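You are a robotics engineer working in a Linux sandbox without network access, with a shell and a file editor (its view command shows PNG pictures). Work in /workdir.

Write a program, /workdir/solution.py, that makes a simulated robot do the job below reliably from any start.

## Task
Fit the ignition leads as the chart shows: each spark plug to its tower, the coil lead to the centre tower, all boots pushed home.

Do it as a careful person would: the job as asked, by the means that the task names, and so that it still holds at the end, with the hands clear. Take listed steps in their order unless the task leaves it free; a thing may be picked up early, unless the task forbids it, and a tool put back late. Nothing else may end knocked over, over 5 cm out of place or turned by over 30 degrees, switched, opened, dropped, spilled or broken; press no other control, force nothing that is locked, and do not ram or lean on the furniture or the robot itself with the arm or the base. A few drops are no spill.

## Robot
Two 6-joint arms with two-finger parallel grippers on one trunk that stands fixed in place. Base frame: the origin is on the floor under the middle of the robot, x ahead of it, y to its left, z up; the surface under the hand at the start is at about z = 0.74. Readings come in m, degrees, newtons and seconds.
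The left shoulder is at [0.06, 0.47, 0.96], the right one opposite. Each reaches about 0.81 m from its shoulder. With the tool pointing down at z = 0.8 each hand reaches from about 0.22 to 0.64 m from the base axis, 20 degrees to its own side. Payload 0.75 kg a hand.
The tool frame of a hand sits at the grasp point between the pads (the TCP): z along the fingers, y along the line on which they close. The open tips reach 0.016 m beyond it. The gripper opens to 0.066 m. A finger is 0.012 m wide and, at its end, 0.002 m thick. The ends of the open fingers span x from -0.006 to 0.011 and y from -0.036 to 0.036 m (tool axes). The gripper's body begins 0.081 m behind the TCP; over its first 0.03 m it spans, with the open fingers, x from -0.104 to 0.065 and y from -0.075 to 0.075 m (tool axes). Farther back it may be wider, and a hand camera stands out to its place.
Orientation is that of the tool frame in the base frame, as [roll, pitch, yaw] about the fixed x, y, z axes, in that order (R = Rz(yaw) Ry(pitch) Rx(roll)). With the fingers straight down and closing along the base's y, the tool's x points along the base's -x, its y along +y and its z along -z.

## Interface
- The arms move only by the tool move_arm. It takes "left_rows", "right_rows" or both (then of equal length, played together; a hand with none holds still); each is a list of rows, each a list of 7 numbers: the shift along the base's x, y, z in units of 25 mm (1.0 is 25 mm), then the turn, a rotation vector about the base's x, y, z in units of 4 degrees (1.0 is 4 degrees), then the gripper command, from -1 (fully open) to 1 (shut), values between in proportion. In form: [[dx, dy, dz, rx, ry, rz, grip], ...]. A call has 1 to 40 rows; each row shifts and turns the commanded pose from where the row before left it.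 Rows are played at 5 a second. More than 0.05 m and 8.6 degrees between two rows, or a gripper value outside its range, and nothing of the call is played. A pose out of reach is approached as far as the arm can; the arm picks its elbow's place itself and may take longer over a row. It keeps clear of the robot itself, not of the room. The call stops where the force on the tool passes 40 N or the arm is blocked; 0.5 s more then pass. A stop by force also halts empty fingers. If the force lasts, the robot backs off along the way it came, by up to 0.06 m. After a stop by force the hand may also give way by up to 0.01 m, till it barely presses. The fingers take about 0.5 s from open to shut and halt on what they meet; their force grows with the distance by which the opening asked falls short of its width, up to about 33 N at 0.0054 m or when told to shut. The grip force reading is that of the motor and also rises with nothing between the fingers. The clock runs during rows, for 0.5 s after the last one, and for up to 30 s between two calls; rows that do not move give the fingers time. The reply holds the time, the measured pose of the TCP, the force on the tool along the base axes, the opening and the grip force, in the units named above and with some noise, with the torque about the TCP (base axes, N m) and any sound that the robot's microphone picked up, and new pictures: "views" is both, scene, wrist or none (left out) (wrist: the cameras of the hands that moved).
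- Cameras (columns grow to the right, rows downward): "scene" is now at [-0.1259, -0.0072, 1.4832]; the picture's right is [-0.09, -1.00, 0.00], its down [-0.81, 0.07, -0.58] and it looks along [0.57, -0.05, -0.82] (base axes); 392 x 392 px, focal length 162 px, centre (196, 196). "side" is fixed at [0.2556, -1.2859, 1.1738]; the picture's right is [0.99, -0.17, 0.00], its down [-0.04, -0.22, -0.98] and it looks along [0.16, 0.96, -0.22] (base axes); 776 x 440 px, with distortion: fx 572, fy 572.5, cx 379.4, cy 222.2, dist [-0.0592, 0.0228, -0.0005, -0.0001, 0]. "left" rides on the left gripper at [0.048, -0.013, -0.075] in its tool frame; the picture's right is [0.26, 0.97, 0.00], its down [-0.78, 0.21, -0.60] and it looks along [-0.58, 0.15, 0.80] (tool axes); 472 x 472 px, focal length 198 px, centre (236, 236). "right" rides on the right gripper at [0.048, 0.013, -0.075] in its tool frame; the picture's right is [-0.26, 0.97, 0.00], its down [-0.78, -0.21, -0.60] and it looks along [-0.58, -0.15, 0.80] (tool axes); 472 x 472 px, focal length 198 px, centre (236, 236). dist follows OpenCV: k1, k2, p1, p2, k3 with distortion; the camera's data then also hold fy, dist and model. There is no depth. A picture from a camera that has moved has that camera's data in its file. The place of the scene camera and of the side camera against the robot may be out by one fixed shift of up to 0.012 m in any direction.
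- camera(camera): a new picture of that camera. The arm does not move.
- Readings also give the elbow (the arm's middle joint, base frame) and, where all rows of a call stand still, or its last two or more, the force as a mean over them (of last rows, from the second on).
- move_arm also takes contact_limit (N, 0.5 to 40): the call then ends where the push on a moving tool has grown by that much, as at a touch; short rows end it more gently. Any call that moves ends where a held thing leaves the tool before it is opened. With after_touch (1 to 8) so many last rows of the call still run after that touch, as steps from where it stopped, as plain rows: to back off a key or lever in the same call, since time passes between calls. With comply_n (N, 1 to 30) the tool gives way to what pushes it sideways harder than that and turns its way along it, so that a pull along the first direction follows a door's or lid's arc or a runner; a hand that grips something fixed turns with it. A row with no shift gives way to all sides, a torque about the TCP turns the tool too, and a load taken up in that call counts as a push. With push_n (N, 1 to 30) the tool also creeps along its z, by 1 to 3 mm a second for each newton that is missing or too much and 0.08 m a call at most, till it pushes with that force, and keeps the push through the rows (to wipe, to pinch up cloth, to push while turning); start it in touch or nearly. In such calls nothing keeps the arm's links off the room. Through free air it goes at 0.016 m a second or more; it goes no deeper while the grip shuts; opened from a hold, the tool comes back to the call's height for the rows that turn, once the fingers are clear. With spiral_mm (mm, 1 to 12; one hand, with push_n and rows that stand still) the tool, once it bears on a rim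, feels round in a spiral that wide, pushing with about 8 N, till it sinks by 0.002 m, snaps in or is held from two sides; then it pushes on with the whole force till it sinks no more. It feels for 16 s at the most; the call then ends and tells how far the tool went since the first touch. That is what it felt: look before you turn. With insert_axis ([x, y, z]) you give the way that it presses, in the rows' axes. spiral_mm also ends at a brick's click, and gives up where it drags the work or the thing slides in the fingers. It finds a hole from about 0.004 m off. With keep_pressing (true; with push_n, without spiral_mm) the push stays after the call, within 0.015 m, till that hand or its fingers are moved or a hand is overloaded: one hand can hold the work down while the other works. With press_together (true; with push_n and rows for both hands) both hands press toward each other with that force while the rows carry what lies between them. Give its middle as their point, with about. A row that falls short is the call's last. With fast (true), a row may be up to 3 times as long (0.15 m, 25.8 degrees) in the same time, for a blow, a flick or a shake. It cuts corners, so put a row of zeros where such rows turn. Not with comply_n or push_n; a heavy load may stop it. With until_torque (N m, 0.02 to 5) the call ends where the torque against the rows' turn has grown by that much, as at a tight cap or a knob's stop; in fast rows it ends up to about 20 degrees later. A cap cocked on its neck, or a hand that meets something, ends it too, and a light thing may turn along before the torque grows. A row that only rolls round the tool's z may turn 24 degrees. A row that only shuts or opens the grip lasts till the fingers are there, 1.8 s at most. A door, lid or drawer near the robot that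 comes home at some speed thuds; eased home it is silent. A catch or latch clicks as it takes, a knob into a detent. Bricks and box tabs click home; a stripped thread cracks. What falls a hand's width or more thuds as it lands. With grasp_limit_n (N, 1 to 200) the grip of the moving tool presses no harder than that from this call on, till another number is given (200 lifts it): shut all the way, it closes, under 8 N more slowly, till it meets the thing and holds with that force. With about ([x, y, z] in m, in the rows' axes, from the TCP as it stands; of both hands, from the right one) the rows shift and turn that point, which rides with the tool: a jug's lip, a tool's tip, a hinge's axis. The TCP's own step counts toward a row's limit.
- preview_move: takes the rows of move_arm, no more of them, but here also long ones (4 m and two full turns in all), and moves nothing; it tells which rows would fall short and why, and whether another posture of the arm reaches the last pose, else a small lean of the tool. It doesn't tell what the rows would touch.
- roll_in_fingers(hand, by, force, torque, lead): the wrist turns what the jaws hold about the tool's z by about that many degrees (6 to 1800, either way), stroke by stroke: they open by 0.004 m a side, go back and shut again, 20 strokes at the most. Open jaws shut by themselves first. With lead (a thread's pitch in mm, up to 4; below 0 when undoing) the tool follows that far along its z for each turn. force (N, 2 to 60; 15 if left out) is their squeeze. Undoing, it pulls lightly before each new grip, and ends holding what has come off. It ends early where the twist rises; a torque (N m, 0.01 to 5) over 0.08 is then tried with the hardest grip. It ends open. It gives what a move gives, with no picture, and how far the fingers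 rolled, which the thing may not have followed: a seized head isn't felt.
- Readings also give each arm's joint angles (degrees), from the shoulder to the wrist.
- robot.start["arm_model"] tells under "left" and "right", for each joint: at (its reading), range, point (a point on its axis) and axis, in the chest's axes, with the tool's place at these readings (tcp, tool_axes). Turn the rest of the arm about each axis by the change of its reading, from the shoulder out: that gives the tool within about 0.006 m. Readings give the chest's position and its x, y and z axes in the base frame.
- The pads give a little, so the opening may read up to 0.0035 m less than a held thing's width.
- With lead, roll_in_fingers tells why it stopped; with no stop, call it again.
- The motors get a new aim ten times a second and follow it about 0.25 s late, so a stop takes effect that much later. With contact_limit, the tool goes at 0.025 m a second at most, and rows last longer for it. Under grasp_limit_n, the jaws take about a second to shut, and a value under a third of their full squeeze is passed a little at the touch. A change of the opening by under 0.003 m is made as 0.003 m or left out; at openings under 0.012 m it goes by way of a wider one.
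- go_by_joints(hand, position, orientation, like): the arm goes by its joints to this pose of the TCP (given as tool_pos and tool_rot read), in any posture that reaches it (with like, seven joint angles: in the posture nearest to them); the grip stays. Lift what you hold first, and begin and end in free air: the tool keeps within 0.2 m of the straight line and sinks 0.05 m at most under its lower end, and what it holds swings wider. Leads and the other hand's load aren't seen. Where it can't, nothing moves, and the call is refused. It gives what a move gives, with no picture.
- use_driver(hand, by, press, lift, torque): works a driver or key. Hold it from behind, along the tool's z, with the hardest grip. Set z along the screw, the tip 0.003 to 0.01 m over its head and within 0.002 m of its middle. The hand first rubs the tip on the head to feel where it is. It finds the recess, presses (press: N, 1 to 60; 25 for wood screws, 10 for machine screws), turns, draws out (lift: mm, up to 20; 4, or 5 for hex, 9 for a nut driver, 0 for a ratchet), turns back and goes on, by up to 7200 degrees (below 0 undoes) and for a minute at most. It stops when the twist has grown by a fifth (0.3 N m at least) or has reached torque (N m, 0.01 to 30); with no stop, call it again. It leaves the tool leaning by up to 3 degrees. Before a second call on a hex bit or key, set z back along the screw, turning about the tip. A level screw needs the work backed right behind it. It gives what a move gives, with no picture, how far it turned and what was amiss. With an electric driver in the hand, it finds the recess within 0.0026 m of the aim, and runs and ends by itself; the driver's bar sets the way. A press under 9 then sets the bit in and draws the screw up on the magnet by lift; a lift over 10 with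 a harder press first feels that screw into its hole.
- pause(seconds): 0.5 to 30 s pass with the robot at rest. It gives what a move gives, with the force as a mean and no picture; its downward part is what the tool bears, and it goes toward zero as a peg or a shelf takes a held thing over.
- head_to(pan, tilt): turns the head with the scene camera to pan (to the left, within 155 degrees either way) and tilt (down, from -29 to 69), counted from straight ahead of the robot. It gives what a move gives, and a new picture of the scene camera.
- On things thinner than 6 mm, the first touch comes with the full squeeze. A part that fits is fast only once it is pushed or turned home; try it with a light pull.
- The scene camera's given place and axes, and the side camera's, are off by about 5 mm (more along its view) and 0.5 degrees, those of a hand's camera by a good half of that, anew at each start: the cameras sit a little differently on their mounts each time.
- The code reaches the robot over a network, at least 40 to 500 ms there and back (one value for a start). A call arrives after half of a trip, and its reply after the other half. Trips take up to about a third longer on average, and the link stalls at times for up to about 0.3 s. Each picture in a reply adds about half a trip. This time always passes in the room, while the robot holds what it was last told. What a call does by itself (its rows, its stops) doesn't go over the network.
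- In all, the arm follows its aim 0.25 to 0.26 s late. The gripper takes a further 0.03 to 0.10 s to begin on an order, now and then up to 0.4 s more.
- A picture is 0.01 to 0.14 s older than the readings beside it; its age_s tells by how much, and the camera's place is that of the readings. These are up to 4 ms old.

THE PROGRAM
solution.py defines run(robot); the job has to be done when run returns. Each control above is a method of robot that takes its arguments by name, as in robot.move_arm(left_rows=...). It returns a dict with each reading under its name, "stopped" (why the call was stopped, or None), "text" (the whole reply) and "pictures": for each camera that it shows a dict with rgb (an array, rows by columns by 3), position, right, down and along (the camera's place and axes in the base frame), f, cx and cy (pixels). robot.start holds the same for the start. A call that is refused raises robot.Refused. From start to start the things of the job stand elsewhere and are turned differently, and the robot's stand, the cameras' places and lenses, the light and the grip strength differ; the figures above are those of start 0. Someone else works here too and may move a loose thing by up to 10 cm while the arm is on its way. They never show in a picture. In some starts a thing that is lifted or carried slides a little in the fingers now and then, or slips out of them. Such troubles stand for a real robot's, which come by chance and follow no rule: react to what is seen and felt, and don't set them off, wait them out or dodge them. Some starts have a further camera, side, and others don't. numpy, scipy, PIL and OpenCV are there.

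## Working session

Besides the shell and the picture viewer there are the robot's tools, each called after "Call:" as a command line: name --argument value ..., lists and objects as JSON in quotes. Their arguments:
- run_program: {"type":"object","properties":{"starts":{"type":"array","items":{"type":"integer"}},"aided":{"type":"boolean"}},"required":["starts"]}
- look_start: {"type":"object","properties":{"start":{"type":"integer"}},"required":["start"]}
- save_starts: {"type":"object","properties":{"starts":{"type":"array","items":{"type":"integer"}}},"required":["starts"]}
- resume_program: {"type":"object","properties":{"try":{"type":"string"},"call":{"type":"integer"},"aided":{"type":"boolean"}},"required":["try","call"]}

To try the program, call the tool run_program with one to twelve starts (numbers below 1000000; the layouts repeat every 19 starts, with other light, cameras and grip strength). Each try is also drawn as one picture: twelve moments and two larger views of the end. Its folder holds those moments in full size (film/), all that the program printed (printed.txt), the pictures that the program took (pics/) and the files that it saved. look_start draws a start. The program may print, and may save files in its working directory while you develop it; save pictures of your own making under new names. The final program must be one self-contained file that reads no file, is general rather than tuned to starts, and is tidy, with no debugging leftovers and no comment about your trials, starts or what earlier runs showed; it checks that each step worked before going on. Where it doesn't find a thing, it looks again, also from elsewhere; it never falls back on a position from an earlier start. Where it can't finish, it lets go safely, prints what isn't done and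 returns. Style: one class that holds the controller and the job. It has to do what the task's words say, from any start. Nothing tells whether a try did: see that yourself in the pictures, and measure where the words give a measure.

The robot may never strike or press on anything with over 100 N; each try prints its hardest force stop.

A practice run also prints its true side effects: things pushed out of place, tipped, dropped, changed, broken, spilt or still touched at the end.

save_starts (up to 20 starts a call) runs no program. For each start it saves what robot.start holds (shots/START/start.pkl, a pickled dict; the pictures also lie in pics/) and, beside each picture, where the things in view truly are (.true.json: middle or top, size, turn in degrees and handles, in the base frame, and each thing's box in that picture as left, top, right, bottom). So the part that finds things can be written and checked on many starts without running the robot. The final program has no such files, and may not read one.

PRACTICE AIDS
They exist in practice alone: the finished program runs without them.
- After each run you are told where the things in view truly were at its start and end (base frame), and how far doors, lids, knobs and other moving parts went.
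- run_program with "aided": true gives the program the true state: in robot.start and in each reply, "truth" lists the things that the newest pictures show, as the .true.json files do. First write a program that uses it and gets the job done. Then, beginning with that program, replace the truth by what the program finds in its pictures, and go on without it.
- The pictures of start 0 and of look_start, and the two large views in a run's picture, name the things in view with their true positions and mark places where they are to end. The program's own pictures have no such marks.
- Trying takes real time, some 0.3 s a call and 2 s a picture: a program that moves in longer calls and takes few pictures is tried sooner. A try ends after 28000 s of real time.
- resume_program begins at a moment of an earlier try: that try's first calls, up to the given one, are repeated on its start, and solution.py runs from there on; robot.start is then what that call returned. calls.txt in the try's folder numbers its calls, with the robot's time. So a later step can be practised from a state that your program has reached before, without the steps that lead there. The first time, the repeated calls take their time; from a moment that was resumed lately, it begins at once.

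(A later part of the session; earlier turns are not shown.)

```bash
cd /workdir && wc -l src/*.py dev/*.py && cat dev/build.sh
```

```text
    68 src/a_head.py
   196 src/b_geom.py
   153 src/c_pictures.py
   195 src/d_parts.py
    66 src/e_cables.py
    58 src/f_chart.py
   160 src/g_plan.py
   219 src/m_motion.py
   240 src/n_job.py
    56 dev/base.py
    75 dev/dbg.py
    97 dev/dv.py
  1355 dev/prog.py
   168 dev/sfm.py
     8 dev/t.py
     6 dev/t2.py
    29 dev/tb.py
    17 dev/x1.py
    10 dev/x2.py
    55 dev/x3.py
     2 dev/x4.py
  3233 total
#!/bin/bash
# build.sh [experiment file]: dev build with logging; without an argument the final build
cd /workdir
cat src/*.py > dev/prog.py
if [ -n "$1" ]; then cat dev/prog.py dev/dbg.py dev/$1 > solution.py; else cp dev/prog.py solution.py; fi
python3 -m py_compile solution.py && rm -rf __pycache__
```

```bash
cd /workdir && cat src/a_head.py src/b_geom.py
```

```text
"""Fits the ignition leads of a bench engine: plugs to towers as its chart shows, the coil lead to the centre."""
from itertools import combinations, permutations, product
from types import SimpleNamespace as Record

import cv2
import numpy as np
from numpy.linalg import norm
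from scipy import ndimage
from scipy.optimize import least_squares, linear_sum_assignment
from scipy.spatial import cKDTree
from scipy.spatial.transform import Rotation

HANDS = ("left", "right")
SIDE = {"left": 1.0, "right": -1.0}
OTHER = {"left": "right", "right": "left"}
X, Y, Z = np.eye(3)

# The robot. Lengths are in metres and angles in degrees, but joint values are in radians.
JOINTS = [0, 1, 3, 4, 5, 6]
JOINT_PLAY = np.radians([0.12, 1.1, 0.45, 0.12, 0.25, 0.12])  # half the band in which friction holds a joint
FULL_OPENING, WRIST_REACH = 0.066, 0.585
POINTING_DOWN = np.diag([-1.0, 1.0, -1.0])
# Sections of a finger, as (z, least x, greatest x, inner y, outer y), with y counted from its pad.
FINGER = np.array([(17, -3, 8, 0, 2), (-5, -11, 13, 0, 10), (-40, -25, 21, 1, 25), (-55, -30, 25, 3, 38),
                   (-78, -30, 19, 3, 42)]) / 1000
# Boxes, as least and greatest x, y and z in millimetres: the gripper's rail, two cameras and wrist, and the stand.
GRIPPER = [(-28, 18, -75, 75, -102, -75), (15, 65, -26, 26, -97, -72), (-112, -25, -23, 23, -142, -93),
           (-32, 32, -32, 32, -215, -100)]
STAND = (-300, 170, -620, 620, 780, 835)

# The parts.
TOWER_RING = 0.033
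PLUG_PITCH, PLUG_RISE, CHART_LEAN = 0.09, 25, 30
# Round parts as (depth behind the tip or mouth, radius).
SHAPES = {"black": np.array([(0, 9), (44, 9), (56, 4.5)]) / 1000,
          "red": np.array([(0, 10.5), (28.5, 10.5), (40.5, 4.5)]) / 1000,
          "plug": np.array([(6, 3.7), (10, 5.25), (29, 5.25)]) / 1000,
          "coil": np.array([(0, 14), (25, 14), (30, 5)]) / 1000,
          "cable": np.array([(0, 3.5)]) / 1000}
# The head's plate, block and cover, from the bench under the middle of the plug tips.
HEAD = [(33, 160, -207, 207, 0, 7), (49, 141, -181, 181, 0, 86), (56, 134, -173, 173, 86, 132)]
# The plates of distributor and coil and the distributor's bracket, from the bench under the centre tower's tip.
PLATES = [(42, 137, -51, 51, 0, 7), (48, 130, -190, -100, 0, 7), (55, 120, -25, 25, 0, 60)]
LEAD_LENGTH, COIL_LEAD_LENGTH, CABLE_RADIUS = 0.495, 0.29, 0.0035

# The job.
HAND_FOR = {"black": "left", "red": "right"}
GRASP_DEPTH = {"black": 0.03, "red": 0.025, "cable": 0.0}  # behind the mouth
HOME_DEPTH = {"black": 0.033, "red": 0.0165}  # of the mouth past the tip of its plug or tower
HOVER, TRAVEL_HEIGHT = 0.06, 0.29
MOST_COST = 8.0  # of a grasp or a push that is still worth trying
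TOWER_ORDER = (1, -1), (-1, -1), (1, 1), (0, 0), (-1, 1)  # as (left, up): no boot then bars the way to a later one


def mirrored(*stations):
    return [(station, np.multiply(station, [1, -1, 1, -1, 1, -1])) for station in stations]


# Where the hands look from. The tour is varied enough to calibrate the arms; the overview keeps above fitted leads.
TOUR = mirrored((0.33, 0.17, 0.30, -15, 5, 0), (0.38, 0.14, 0.24, -15, -12, -8), (0.33, 0.14, 0.20, -10, 15, -10),
                (0.32, 0.20, 0.21, 35, 10, 0), (0.37, 0.30, 0.19, 20, -10, 10), (0.42, 0.36, 0.22, -15, -12, 0),
                (0.40, 0.38, 0.20, -65, 10, 0), (0.30, 0.30, 0.22, -30, 15, 0))
CLOSE_UP = [((0.43, 0.22, 0.19, -20, -15, 0), (0.45, -0.28, 0.19, 35, 0, 0)),
            ((0.38, 0.18, 0.12, 0, 10, -10), (0.45, -0.22, 0.18, 0, 10, 0)),
            ((0.37, 0.05, 0.13, -10, 12, -20), (0.48, -0.22, 0.20, 0, -10, 15)),
            ((0.42, 0.07, 0.19, -30, -5, -15), (0.44, -0.19, 0.19, -25, 5, 0))]
OVERVIEW = mirrored((0.28, 0.33, 0.29, -15, 0, 0), (0.38, 0.35, 0.29, -15, -28, 0), (0.36, 0.14, 0.29, -10, -28, -8),
                    (0.27, 0.14, 0.29, -10, 0, -8))


# ---------------------------------------------------------------------------------------------- geometry

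def unit(v):
    v = np.asarray(v, float)
    return v / np.maximum(norm(v, axis=-1, keepdims=True), 1e-12)


def spin(vector):
    """The rotation matrix of a rotation vector."""
    return cv2.Rodrigues(np.asarray(vector, float))[0]


def spin_between(start, end):
    """The rotation vector that takes one orientation to another."""
    return Rotation.from_matrix(end @ start.T).as_rotvec()


def turn(axis, degrees):
    return spin(unit(axis) * np.radians(degrees))


def angle(a, b):
    return np.degrees(np.arccos(np.clip(unit(a) @ unit(b), -1, 1)))


def leaning(heading, tilt, roll=0.0):
    """The tool's orientation when it points down, tilted toward a heading and rolled about that heading."""
    return turn(Z, heading) @ turn(X, roll) @ turn(Y, -tilt) @ POINTING_DOWN


def frame_along(axis):
    """Columns: the axis, the level direction to its left, and the upward direction across it."""
    left = np.cross(Z, axis)
    left = unit(left) if norm(left) > 1e-6 else Y
    return np.column_stack([axis, left, np.cross(axis, left)])


def between(start, end, share):
    """The pose at a share of the way from one pose to another."""
    return start[0] + share * (end[0] - start[0]), spin(share * spin_between(start[1], end[1])) @ start[1]


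def box_points(low, high, step):
    spans = (np.arange(a, b, step, dtype=np.float32) for a, b in zip(low, high))
    return np.stack(np.meshgrid(*spans, indexing="ij"), -1)


def ramp(values, low, high):
    return np.clip((values - low) / (high - low), 0, 1)


# ------------------------------------------------------------------------------------------------ solids

def box(limits, place=np.zeros(3), frame=np.eye(3)):
    """A box from its least and greatest x, y and z, in millimetres, in a frame."""
    low, high = np.reshape(limits, (3, 2)).T / 1000
    return Record(centre=place + frame @ (low + high) / 2, frame=frame, half=(high - low) / 2, round=False)


def rod(start, end, radius):
    half = np.array([norm(end - start) / 2, radius, radius])
    return Record(centre=(start + end) / 2, frame=frame_along(unit(end - start)), half=half, round=True)


def clearance(solids, points):
    """How far each point is from the nearest solid; below zero inside one."""
    least = np.ones(np.shape(points)[:-1])
    for solid in solids:
        local = np.abs((points - solid.centre) @ solid.frame)
        if solid.round:
            local = np.stack([local[..., 0], norm(local[..., 1:], axis=-1)], -1)
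        beyond = local - solid.half[:local.shape[-1]]
        least = np.minimum(least, norm(np.maximum(beyond, 0), axis=-1) + np.minimum(beyond.max(-1), 0))
    return least


def skin(solid, step):
    """Points on a solid's surface."""
    counts = np.ceil(2 * solid.half / step).astype(int) + 1
    cube = np.stack(np.meshgrid(*(np.linspace(-1, 1, count) for count in counts)), -1).reshape(-1, 3)
    cube = cube[np.abs(cube).max(1) == 1]
    if solid.round:
        cube[:, 1:] = unit(cube[:, 1:]) * np.abs(cube[:, 1:]).max(1, keepdims=True)
    return solid.centre + cube * solid.half @ solid.frame.T


# -------------------------------------------------------------------------------------------- kinematics

def forward(arm, q):
    """The tool's place and orientation at joint angles q, the arm's Jacobian, and the places of its joints."""
    R, shift, axes, points = np.eye(3), np.zeros(3), [], []
    for axis, point, change in zip(arm.axes, arm.points, q - arm.rest):
        axes.append(R @ axis)
        points.append(R @ point + shift)
        step = spin(axis * change)
        shift = shift + R @ (point - step @ point)
        R = R @ step
    place = R @ arm.tool[0] + shift
    jacobian = np.vstack([np.cross(axes, place - np.array(points)).T, np.transpose(axes)])
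    return place, R @ arm.tool[1], jacobian, points


def inverse(arm, pose, q):
    """The joint angles near q that give a pose, or None where the arm cannot take it."""
    for _ in range(40):
        place, R, jacobian, _ = forward(arm, q)
        error = np.r_[pose[0] - place, spin_between(R, pose[1])]
        if norm(error) < 1e-5:
            return q if np.all((q > arm.limits[:, 0]) & (q < arm.limits[:, 1])) else None
        step = np.linalg.solve(jacobian.T @ jacobian + 1e-7 * np.eye(6), jacobian.T @ error)
        q = q + step * min(1.0, 0.4 / np.abs(step).max())
    return None


def arm_solids(arm, q):
    """The upper arm, the forearm and the parts of the gripper at true joint angles q."""
    place, R, _, joints = forward(arm, q)
    links = [rod(joints[1], joints[2], 0.06), rod(joints[2], joints[4], 0.045)]
    return links + [box(limits, place, R) for limits in GRIPPER + [(-30, 25, -60, 60, -75, 17)]]


def camera_pose(arm, view, errors):
    """Where a hand's camera truly was, given the errors of the six joint readings and of the camera's mount."""
    read, true = forward(arm, view.q), forward(arm, view.q + errors[:6])
    twist = true[1] @ read[1].T
    place = view.read_place + view.read_axes @ errors[6:9]
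    return true[0] + twist @ (place - read[0]), twist @ view.read_axes @ spin(errors[9:])


# ----------------------------------------------------------------------------------------------- cameras

def project(view, points):
    """Pixel places (column, row) of points; those behind the camera land far outside the picture."""
    local = (points - view.place) @ view.axes
    depth = local[..., 2:]
    return np.where(depth > 0.005, local[..., :2] / np.maximum(depth, 0.005) * view.f + view.centre, -1e4)


def sight_lines(view, pixels):
    """Unit directions of pixels in the camera's own axes."""
    flat = (np.asarray(pixels, float) - view.centre) / view.f
    return unit(np.concatenate([flat, np.ones_like(flat[..., :1])], -1))


def rays(view, pixels):
    return sight_lines(view, pixels) @ view.axes.T


def sample(image, pixels):
    """The image's values at fractional pixels, zero outside it."""
    flat = np.asarray(pixels, np.float32).reshape(-1, 2)
    padded = np.zeros((-(-max(len(flat), 1) // 1024) * 1024, 2), np.float32)
    padded[:len(flat)] = flat
    values = cv2.remap(image, padded.reshape(-1, 1024, 2), None, cv2.INTER_LINEAR)
    return values.reshape(-1, *image.shape[2:])[:len(flat)].reshape(*np.shape(pixels)[:-1], *image.shape[2:])


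def meeting_points(start_a, along_a, start_b, along_b):
    """Where pairs of rays pass closest, how far apart they pass, and the lesser distance along them."""
    cosine, gap = (along_a * along_b).sum(-1), start_b - start_a
    on_a, on_b = (gap * along_a).sum(-1), (gap * along_b).sum(-1)
    spread = np.maximum(1 - cosine ** 2, 1e-9)
    reach_a, reach_b = (on_a - cosine * on_b) / spread, (cosine * on_a - on_b) / spread
    a, b = start_a + reach_a[..., None] * along_a, start_b + reach_b[..., None] * along_b
    return (a + b) / 2, norm(a - b, axis=-1), np.minimum(reach_a, reach_b)


def epipolar_errors(gap, along_a, along_b):
    """By what angle pairs of rays, which start a gap apart, fail to meet."""
    normal_a, normal_b = np.cross(gap, along_a), np.cross(gap, along_b)
    return (normal_a * along_b).sum(-1) / np.sqrt((normal_a ** 2 + normal_b ** 2).sum(-1) + 1e-12)


def find_features(view):
    grey = cv2.cvtColor(view.rgb, cv2.COLOR_RGB2GRAY)
    free = cv2.erode(view.free, np.ones((9, 9))).astype(np.uint8)
    points, descriptions = cv2.SIFT_create(1500, contrastThreshold=0.01).detectAndCompute(grey, free)
    if len(points) < 2:
        return np.zeros((0, 3)), np.zeros((0, 128))
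    pixels = np.array([point.pt for point in points]) - 0.25
    return sight_lines(view, pixels), np.sqrt(descriptions / descriptions.sum(1, keepdims=True))


def match_features(a, b, tolerance):
    """Sight lines of the features that two views share, as far as their present poses allow within an angle."""
    (lines_a, looks_a), (lines_b, looks_b) = a.features, b.features
    if min(len(lines_a), len(lines_b)) < 2 or norm(b.place - a.place) < 0.025:
        return np.zeros((0, 3)), np.zeros((0, 3))
    distance = 2 - 2 * looks_a @ looks_b.T
    best, nearest = distance.argmin(1), np.partition(distance, 1, axis=1)
    good = (nearest[:, 0] < 0.55 * nearest[:, 1]) & (distance.argmin(0)[best] == np.arange(len(best)))
    errors = epipolar_errors(b.place - a.place, lines_a @ a.axes.T, lines_b[best] @ b.axes.T)
    good &= np.abs(errors) < np.radians(tolerance)
    return lines_a[good], lines_b[best[good]]
```

```bash
cd /workdir && cat src/c_pictures.py src/d_parts.py
```

```text
def clear_of_fingers(view):
    """One where the picture shows the room, zero where it shows the gripper."""
    free = np.ones(view.rgb.shape[:2], np.float32)
    corners = np.array([(x, y + view.opening / 2, z) for z, *sides in FINGER for x, y in product(sides[:2], sides[2:])])
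    for side in (1, -1):
        local = (view.tool[0] + corners * [1, side, 1] @ view.tool[1].T - view.place) @ view.axes
        pixels = np.int32(local[:, :2] / np.maximum(local[:, 2:], 0.002) * view.f + view.centre)
        for first in range(0, len(corners) - 4, 4):
            cv2.fillConvexPoly(free, cv2.convexHull(pixels[first:first + 8]), 0)
    free[int(0.94 * len(free)):] = 0
    return cv2.erode(free, np.ones((7, 7)))


def disc(size):
    return cv2.getStructuringElement(cv2.MORPH_ELLIPSE, (size, size))


def redness(colour):
    return (colour[..., 0] - colour[..., 1]) / (colour[..., 0] + colour[..., 1] + 0.05)


def clear_of(view, solids):
    """One where the picture shows none of the solids."""
    free = np.ones(view.rgb.shape[:2], np.float32)
    for solid in solids:
        pixels = project(view, skin(solid, max(0.02, solid.half.max() / 15)))
        pixels = np.int32(pixels[np.abs(pixels).max(1) < 5000])
        if len(pixels):
            cv2.fillConvexPoly(free, cv2.convexHull(pixels), 0)
    return cv2.erode(free, np.ones((5, 5)))


def weighed(image, weight):
    return np.dstack([image * weight, weight]).astype(np.float32)


def agreement(views, images, points, doubt=1.0, guess=0.0):
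    """The mean of weighed images at points; doubt counts as so many more views that show the guess."""
    total = np.array([guess * doubt, doubt], np.float32)
    for view, image in zip(views, images):
        total = total + sample(image, project(view, points))
    return total[..., 0] / total[..., 1]


def brass_spots(view):
    """The middles of small bright spots on a red-brown ground."""
    lift = cv2.morphologyEx(cv2.GaussianBlur(view.colour[..., 1], (0, 0), 0.7), cv2.MORPH_TOPHAT, disc(17))
    ground = cv2.morphologyEx(redness(view.colour), cv2.MORPH_CLOSE, disc(17))
    core = (lift > 0.45 * cv2.dilate(lift, disc(9))) & (lift > 0.15) & (ground > 0.2) & (view.free > 0)
    _, _, stats, middles = cv2.connectedComponentsWithStats(core.astype(np.uint8))
    sizes = stats[:, 2:4]
    return middles[(stats[:, 4] >= 4) & (sizes.max(1) < 18) & (stats[:, 4] > 0.45 * sizes.max(1) ** 2)]


def nearest_spots(views, spots, points):
    """For each view and point, the way in pixels from the point's picture to the nearest spot."""
    pixels = [project(view, points) for view in views]
    return np.array([own[cKDTree(own).query(at)[1]] - at for own, at in zip(spots, pixels)])


def find_cap(views):
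    """The distributor cap: its axis, its centre tower's tip and those of the ring; None if it isn't seen."""
    seen = [(view, spots) for view in views for spots in [brass_spots(view)] if len(spots)]
    points = [np.zeros((0, 3))]
    for (a, spots_a), (b, spots_b) in combinations(seen, 2):
        along_a, along_b = rays(a, spots_a)[:, None], rays(b, spots_b)[None]
        meeting, apart, reach = meeting_points(a.place, along_a, b.place, along_b)
        points.append(meeting[(apart < 0.002) & (reach > 0.05) & (reach < 0.5) & ((along_a * along_b).sum(-1) < 0.98)])
    points = np.concatenate(points)
    if len(points) < 5:
        return None
    views, spots = zip(*seen)
    support = ramp(norm(nearest_spots(views, spots, points), axis=-1), 2.5, 0.5).sum(0)
    tips = []
    for k in np.argsort(-support):
        if len(tips) < 25 and support[k] > 2 and all(norm(points[k] - points[tip]) > 0.012 for tip in tips):
            tips.append(k)
    best, best_support = None, 0
    for centre in tips:
        near = [tip for tip in tips if abs(norm(points[tip] - points[centre]) - TOWER_RING) < 0.005]
        for a, b in combinations(near, 2):
            first, second = points[a] - points[centre], points[b] - points[centre]
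            if abs(angle(first, second) - 90) < 10:
                R = Rotation.align_vectors([first, second], [Y, Z])[0].as_matrix()
                pattern = points[centre] + TOWER_RING * np.array([0 * X, Y, Z, -Y, -Z]) @ R.T
                votes = ramp(norm(nearest_spots(views, spots, pattern), axis=-1), 4, 1).sum(0)
                if votes.min() > 1.5 and votes.sum() > best_support:
                    best, best_support = (points[centre], R), votes.sum()
    if best is None:
        return None

    def pattern(trial):
        return best[0] + trial[:3] + trial[6] * np.array([0 * X, Y, Z, -Y, -Z]) @ (spin(trial[3:6]) @ best[1]).T

    def misses(trial):
        return nearest_spots(views, spots, pattern(trial)).ravel()

    fit = least_squares(misses, np.r_[np.zeros(6), TOWER_RING], loss="arctan", x_scale=[1] * 3 + [30] * 3 + [1]).x
    tips, axis = pattern(fit), (spin(fit[3:6]) @ best[1])[:, 0]
    return Record(centre=tips[0], ring=tips[1:], axis=axis * np.sign(axis[2]))


def plug_axis(yaw):
    """The direction in which a plug stands out of a head that is turned by yaw."""
    return turn(Z, yaw) @ turn(Y, PLUG_RISE) @ -X


def find_plug_row(views, cap):
    """The rough places of the four plug tips, from left to right, and their axis; None if they aren't seen."""
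    step, low = 0.003, cap.centre + [-0.14, 0.05, -0.09]
    grid = box_points(low, low + [0.2, 0.52, 0.1], step)
    lifts = [cv2.morphologyEx(view.colour.min(2), cv2.MORPH_TOPHAT, disc(21)) for view in views]
    white = agreement(views, [weighed(ramp(lift, 0.1, 0.6), view.free) for view, lift in zip(views, lifts)], grid)
    best, best_score = None, 0.3
    for yaw in range(-15, 16, 2):
        axis, row = plug_axis(yaw), turn(Z, yaw) @ Y * PLUG_PITCH
        up = frame_along(axis)[:, 2]

        def at(*shifts):
            return sum(ndimage.shift(white, -np.round(shift / step), order=0) for shift in shifts) / len(shifts)

        beside = (side * 0.016 - axis * 0.015 for side in (up, -up, unit(row), -unit(row)))
        single = at(*(-axis * depth for depth in (0.01, 0.018, 0.026))) - 0.5 * at(axis * 0.01, *beside)
        score = sum(ndimage.shift(single, np.round(k * row / step), order=0) for k in range(4)) / 4
        if score.max() > best_score:
            first = grid.reshape(-1, 3)[score.argmax()]
            best, best_score = Record(tips=first - np.arange(4)[:, None] * row, axis=axis), score.max()
    return best


def model_rig(plugs, cap, table, bench_points):
    """The bench and what is bolted to it, as solids and as points on their skin."""
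    left = unit((plugs[0].tip - plugs[-1].tip) * [1, 1, 0])
    frame = np.column_stack([np.cross(left, Z), left, Z])
    head, post = (np.r_[point[:2], table] for point in (np.mean([plug.tip for plug in plugs], 0), cap.centre))
    on_top = bench_points[np.abs(bench_points[:, 2] - table) < 0.003]
    edge = np.quantile((on_top - head) @ frame[:, 0], 0.002)
    coil = [post + frame @ [x, -0.145, 0.04] for x in (0.008, 0.038, 0.137)]
    rig = Record(
        frame=frame, head=head, edge=edge, centre=(plugs[0].tip[1] + cap.centre[1]) / 2, travel=table + TRAVEL_HEIGHT,
        coil=part_at("coil", coil[1], frame[:, 0], fixed=True), stand=box(STAND),
        bench=box((1000 * edge, 700, -700, 600, -40, 0), head, frame),
        dark=[box(limits, head, frame) for limits in HEAD] + [box(limits, post, frame) for limits in PLATES]
        + [rod(*coil[:2], 0.014), rod(*coil[1:], 0.029)],
        cap=[rod(cap.centre - 0.023 * cap.axis, cap.centre - 0.085 * cap.axis, 0.049)]
        + [rod(tip - near * cap.axis, tip - far * cap.axis, radius)
           for tip in (cap.centre, *cap.ring) for near, far, radius in ((-0.003, 0.003, 0.004), (0.003, 0.023, 0.0065))],
        plugs=[rod(plug.tip - near * plug.axis, plug.tip - far * plug.axis, radius)
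               for plug in plugs for near, far, radius in ((0, 0.034, 0.006), (0.034, 0.056, 0.012))])
    rig.skin = np.vstack([skin(solid, 0.004) for solid in rig.cap + rig.plugs] + [skin(solid, 0.008) for solid in rig.dark])
    return rig


def part_at(kind, tip, axis, fixed=False):
    """A round part: its tip or mouth, and the axis that points out of it."""
    return Record(kind=kind, tip=np.asarray(tip, float), axis=unit(axis), fixed=fixed)


def likeness(kind, colour):
    """How much colours look like a kind of thing, from zero to one."""
    red, green, blue = np.moveaxis(colour, -1, 0)
    strength, hue = (red - blue) / (red + blue + 0.1), (green - blue) / np.maximum(red - blue, 0.05)
    if kind == "red":
        return ramp(strength, 0.15, 0.3) * ramp(hue, 0.22, 0.12)
    if kind == "cable":
        return ramp(strength, 0.2, 0.35) * ramp(hue, 0.2, 0.3)
    if kind == "black":
        return ramp(np.abs(strength), 0.2, 0.12) * ramp(green, 0.65, 0.5)
    return ramp(np.abs(strength), 0.25, 0.15) * ramp(green, 0.6, 0.9)


def surface(part, count=32):
    """Rings of points round a part, from its tip."""
    depths, radii = SHAPES[part.kind].T[..., None]
    around = np.arange(count) * 2 * np.pi / count
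    rings = np.stack(np.broadcast_arrays(-depths, radii * np.cos(around), radii * np.sin(around)), -1)
    return rings.reshape(-1, 3) @ frame_along(part.axis).T


def outline(view, part):
    """Points on a part's outline in a view, from its tip, and the outward directions in the picture."""
    points = surface(part)
    pixels = project(view, part.tip + points)
    if np.abs(pixels).max() > 2000:
        return np.zeros((0, 3)), np.zeros((0, 2))
    hull = cv2.convexHull(pixels.astype(np.float32), returnPoints=False)[:, 0]
    hull = np.r_[hull, hull[0]]
    steps = np.diff(pixels[hull], axis=0)
    run = np.r_[0, np.cumsum(norm(steps, axis=1))]
    stations = np.arange(0.5, run[-1], max(2.0, run[-1] / 100))
    edge = np.stack([np.interp(stations, run, column) for column in points[hull].T], -1)
    outward = unit(steps[np.searchsorted(run, stations) - 1] @ [[0, -1], [1, 0]])
    if part.kind == "plug":
        depth = -edge @ part.axis
        sides = (depth > 0.007) & (depth < 0.027)
        edge, outward = edge[sides], outward[sides]
        toward = unit(view.place - part.tip)
        if toward @ part.axis > 0:
            shoulder = -0.006 * part.axis + 0.0032 * unit(toward - (toward @ part.axis) * part.axis)
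            forward_way = unit(np.diff(project(view, part.tip + shoulder + np.outer([0, 0.001], part.axis)), axis=0))
            edge, outward = np.vstack([edge, [shoulder] * 3]), np.vstack([outward, *[forward_way] * 3])
    return edge, outward


def find_edges(view, part, reach):
    """For the free points of a part's outline: the points, outward directions, nearest edges and their strengths."""
    points, outward = outline(view, part)
    pixels = project(view, part.tip + points)
    free = sample(view.free, pixels) > 0.99
    points, outward, pixels = points[free], outward[free], pixels[free]
    reach = np.clip(reach * view.f / norm(part.tip - view.place), 1.5, 14)
    offsets = np.arange(-int(2 * reach) - 4, int(2 * reach) + 5) / 2
    across = pixels[:, None] + offsets[:, None] * outward[:, None]
    colours, visible = sample(view.colour, across), sample(view.free, across)
    like = likeness(part.kind, colours)
    contrast = norm(colours[:, 5:-3] - colours[:, 3:-5], axis=-1) * visible[:, :-8] * visible[:, 8:]
    if part.kind == "plug":
        contrast *= colours[:, 5:-3, 2] < colours[:, 3:-5, 2]
    fitting = like[:, :-8] * (1 - (0.3 if part.kind == "plug" else 0.8) * like[:, 8:])
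    offsets = offsets[4:-4]
    best = (np.minimum(contrast, 0.3 + 0.2 * contrast) * fitting * (1 - 0.5 * (offsets / reach) ** 2)).argmax(1)
    rows = np.arange(len(points))
    near = np.exp(-0.5 * ((offsets - offsets[best, None]) / 0.8) ** 2) * contrast ** 2 + 1e-9
    found = (near * offsets).sum(1) / near.sum(1)
    return points, outward, pixels + found[:, None] * outward, ramp((contrast * fitting)[rows, best], 0.02, 0.1)


def fit_parts(views, parts, reaches, spread=(0.01, 20), belief=None):
    """Shifts and turns parts as one body onto their outlines in the views, searching by the given reaches.

    The spread (in m and degrees) and the belief, a function of the parts that should be zero, hold them where
    the pictures don't. Gives the parts, each with the share of its outline that was found and its number of points.
    """
    first, pivot = parts, np.mean([part.tip - 0.02 * part.axis for part in parts], 0)
    scale, total = np.repeat([spread[0], np.radians(spread[1])], 3), np.zeros(6)

    def moved(change):
        R = spin(change[3:])
        return [part_at(part.kind, pivot + change[:3] + R @ (part.tip - pivot), R @ part.axis) for part in first]

    for reach in reaches:
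        edges = [(view, k, *find_edges(view, part, reach)) for view in views for k, part in enumerate(parts)]
        back = spin(total[3:])

        def gaps(change):
            now, R = moved(change), spin(change[3:]) @ back.T
            return [((project(view, now[k].tip + points @ R.T) - found) * outward).sum(1)
                    for view, k, points, outward, found, _ in edges]

        weights = np.concatenate([edge[5] for edge in edges])
        leeway = np.concatenate([np.full(len(edge[5]), 0.4 + 0.15 * reach * edge[0].f / norm(pivot - edge[0].place))
                                 for edge in edges])

        def misses(change):
            gap = np.concatenate(gaps(change)) / leeway
            return np.r_[np.sign(gap) * np.sqrt(weights * np.log1p(gap ** 2)), change / scale,
                         belief(*moved(change)) if belief else []]

        total = least_squares(misses, total, x_scale=scale, max_nfev=6).x
        parts = moved(total)
    for k, part in enumerate(parts):
        hits = np.concatenate([edge[5] * (np.abs(gap) < 1.2) for edge, gap in zip(edges, gaps(total)) if edge[1] == k])
        part.seen, part.found = len(hits), hits.sum() / max(len(hits), 1)
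    return parts


def radius(part):
    return SHAPES[part.kind][0, 1]


def rear(boot):
    """Where the cable leaves a boot."""
    return boot.tip - SHAPES[boot.kind][-1, 0] * boot.axis


def middle(boot):
    return boot.tip - SHAPES[boot.kind][1, 0] / 2 * boot.axis


def core(boot):
    return boot.tip - np.outer(np.linspace(0.003, SHAPES[boot.kind][1, 0], 6), boot.axis)


def boot_solid(boot):
    return rod(boot.tip, rear(boot) + 0.005 * boot.axis, radius(boot))


def evidence(views, rig, kind):
    """Weighed images of how much each pixel looks like a kind of thing, where nothing known looks like it too."""
    for view in views:
        if kind not in view.evidence:
            like = likeness(kind, view.colour)
            if kind == "cable":
                like = 0.4 * like + 0.6 * cv2.GaussianBlur(like, (0, 0), 1.5)
            else:
                like = cv2.morphologyEx(like, cv2.MORPH_CLOSE, disc(9))
            alike = rig.dark + [rig.stand] if kind == "black" else rig.cap
            view.evidence[kind] = weighed(like, view.free * clear_of(view, alike))
    return [view.evidence[kind] for view in views]


def even_directions(count):
    heights = (np.arange(count) + 0.5) / count * 2 - 1
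    around = np.arange(count) * np.pi * (3 - np.sqrt(5))
    return np.column_stack([np.sqrt(1 - heights ** 2) * np.cos(around), np.sqrt(1 - heights ** 2) * np.sin(around),
                            heights])


def find_boots(views, rig, kind, low, high):
    """The boots of a kind within a box, the surest first."""
    step, grid = 0.005, box_points(low, high, 0.005)
    body, cable = (agreement(views, evidence(views, rig, name), grid, doubt=0.3) for name in (kind, "cable"))
    seeds = (ndimage.uniform_filter(body, 2) > 0.6) & (ndimage.maximum_filter(cable, 21) > 0.5)
    seeds = grid[seeds][np.argsort(-body[seeds])[:20000]]
    seeds = seeds[clearance([rig.bench, rig.stand] + rig.dark + rig.cap, seeds) > 0.005]
    axes, straight, length = even_directions(200).astype(np.float32), *SHAPES[kind][1:, 0]

    def along(volume, *depths):
        shifts = np.subtract(straight / 2, depths)[:, None, None, None] * axes
        cells = np.clip(np.round((seeds[:, None] + shifts - low) / step).astype(np.int32), 0, np.array(body.shape) - 1)
        return volume[cells[..., 0], cells[..., 1], cells[..., 2]].mean(0)

    cable = ndimage.maximum_filter(cable, 2)
    score = (along(body, 0.004, straight / 2, straight, length - 0.005) - 0.15 * np.abs(axes[:, 2])
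             + 0.7 * along(cable, length + 0.006, length + 0.016) - 0.5 * along(body, -0.008, length + 0.01))
    guesses, boots = [], []
    while len(seeds) and score.max() > 0.8 and len(guesses) < 16:
        seed, axis = np.unravel_index(score.argmax(), score.shape)
        guess = part_at(kind, seeds[seed] + straight / 2 * axes[axis], axes[axis])
        guesses.append(refit(views, rig, guess, (0.008, 0.005, 0.003, 0.002)))
        score[norm(seeds - seeds[seed], axis=1) < 0.012] = 0
        if guesses[-1].sureness > 0.7:
            score[clearance([boot_solid(guesses[-1])], seeds) < 0.003] = 0
    for boot in sorted(guesses, key=lambda boot: -boot.sureness):
        if boot.sureness > 0.5 and clearance(map(boot_solid, boots), core(boot)).min() > 0.003:
            boots.append(boot)
    return boots


def refit(views, rig, guess, reaches):
    """A boot fitted from a guess, with how surely its outline, its colour and the cable behind it bear it out."""
    boot = fit_parts(views, [guess], reaches)[0]
    body = agreement(views, evidence(views, rig, boot.kind), core(boot), doubt=0.2).mean()
    cable = agreement(views, evidence(views, rig, "cable"), rear(boot) - np.outer([0.005, 0.01], boot.axis), doubt=0.2)
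    boot.sureness = float(min(boot.found, body, cable.mean() + 0.3))
    return boot
```

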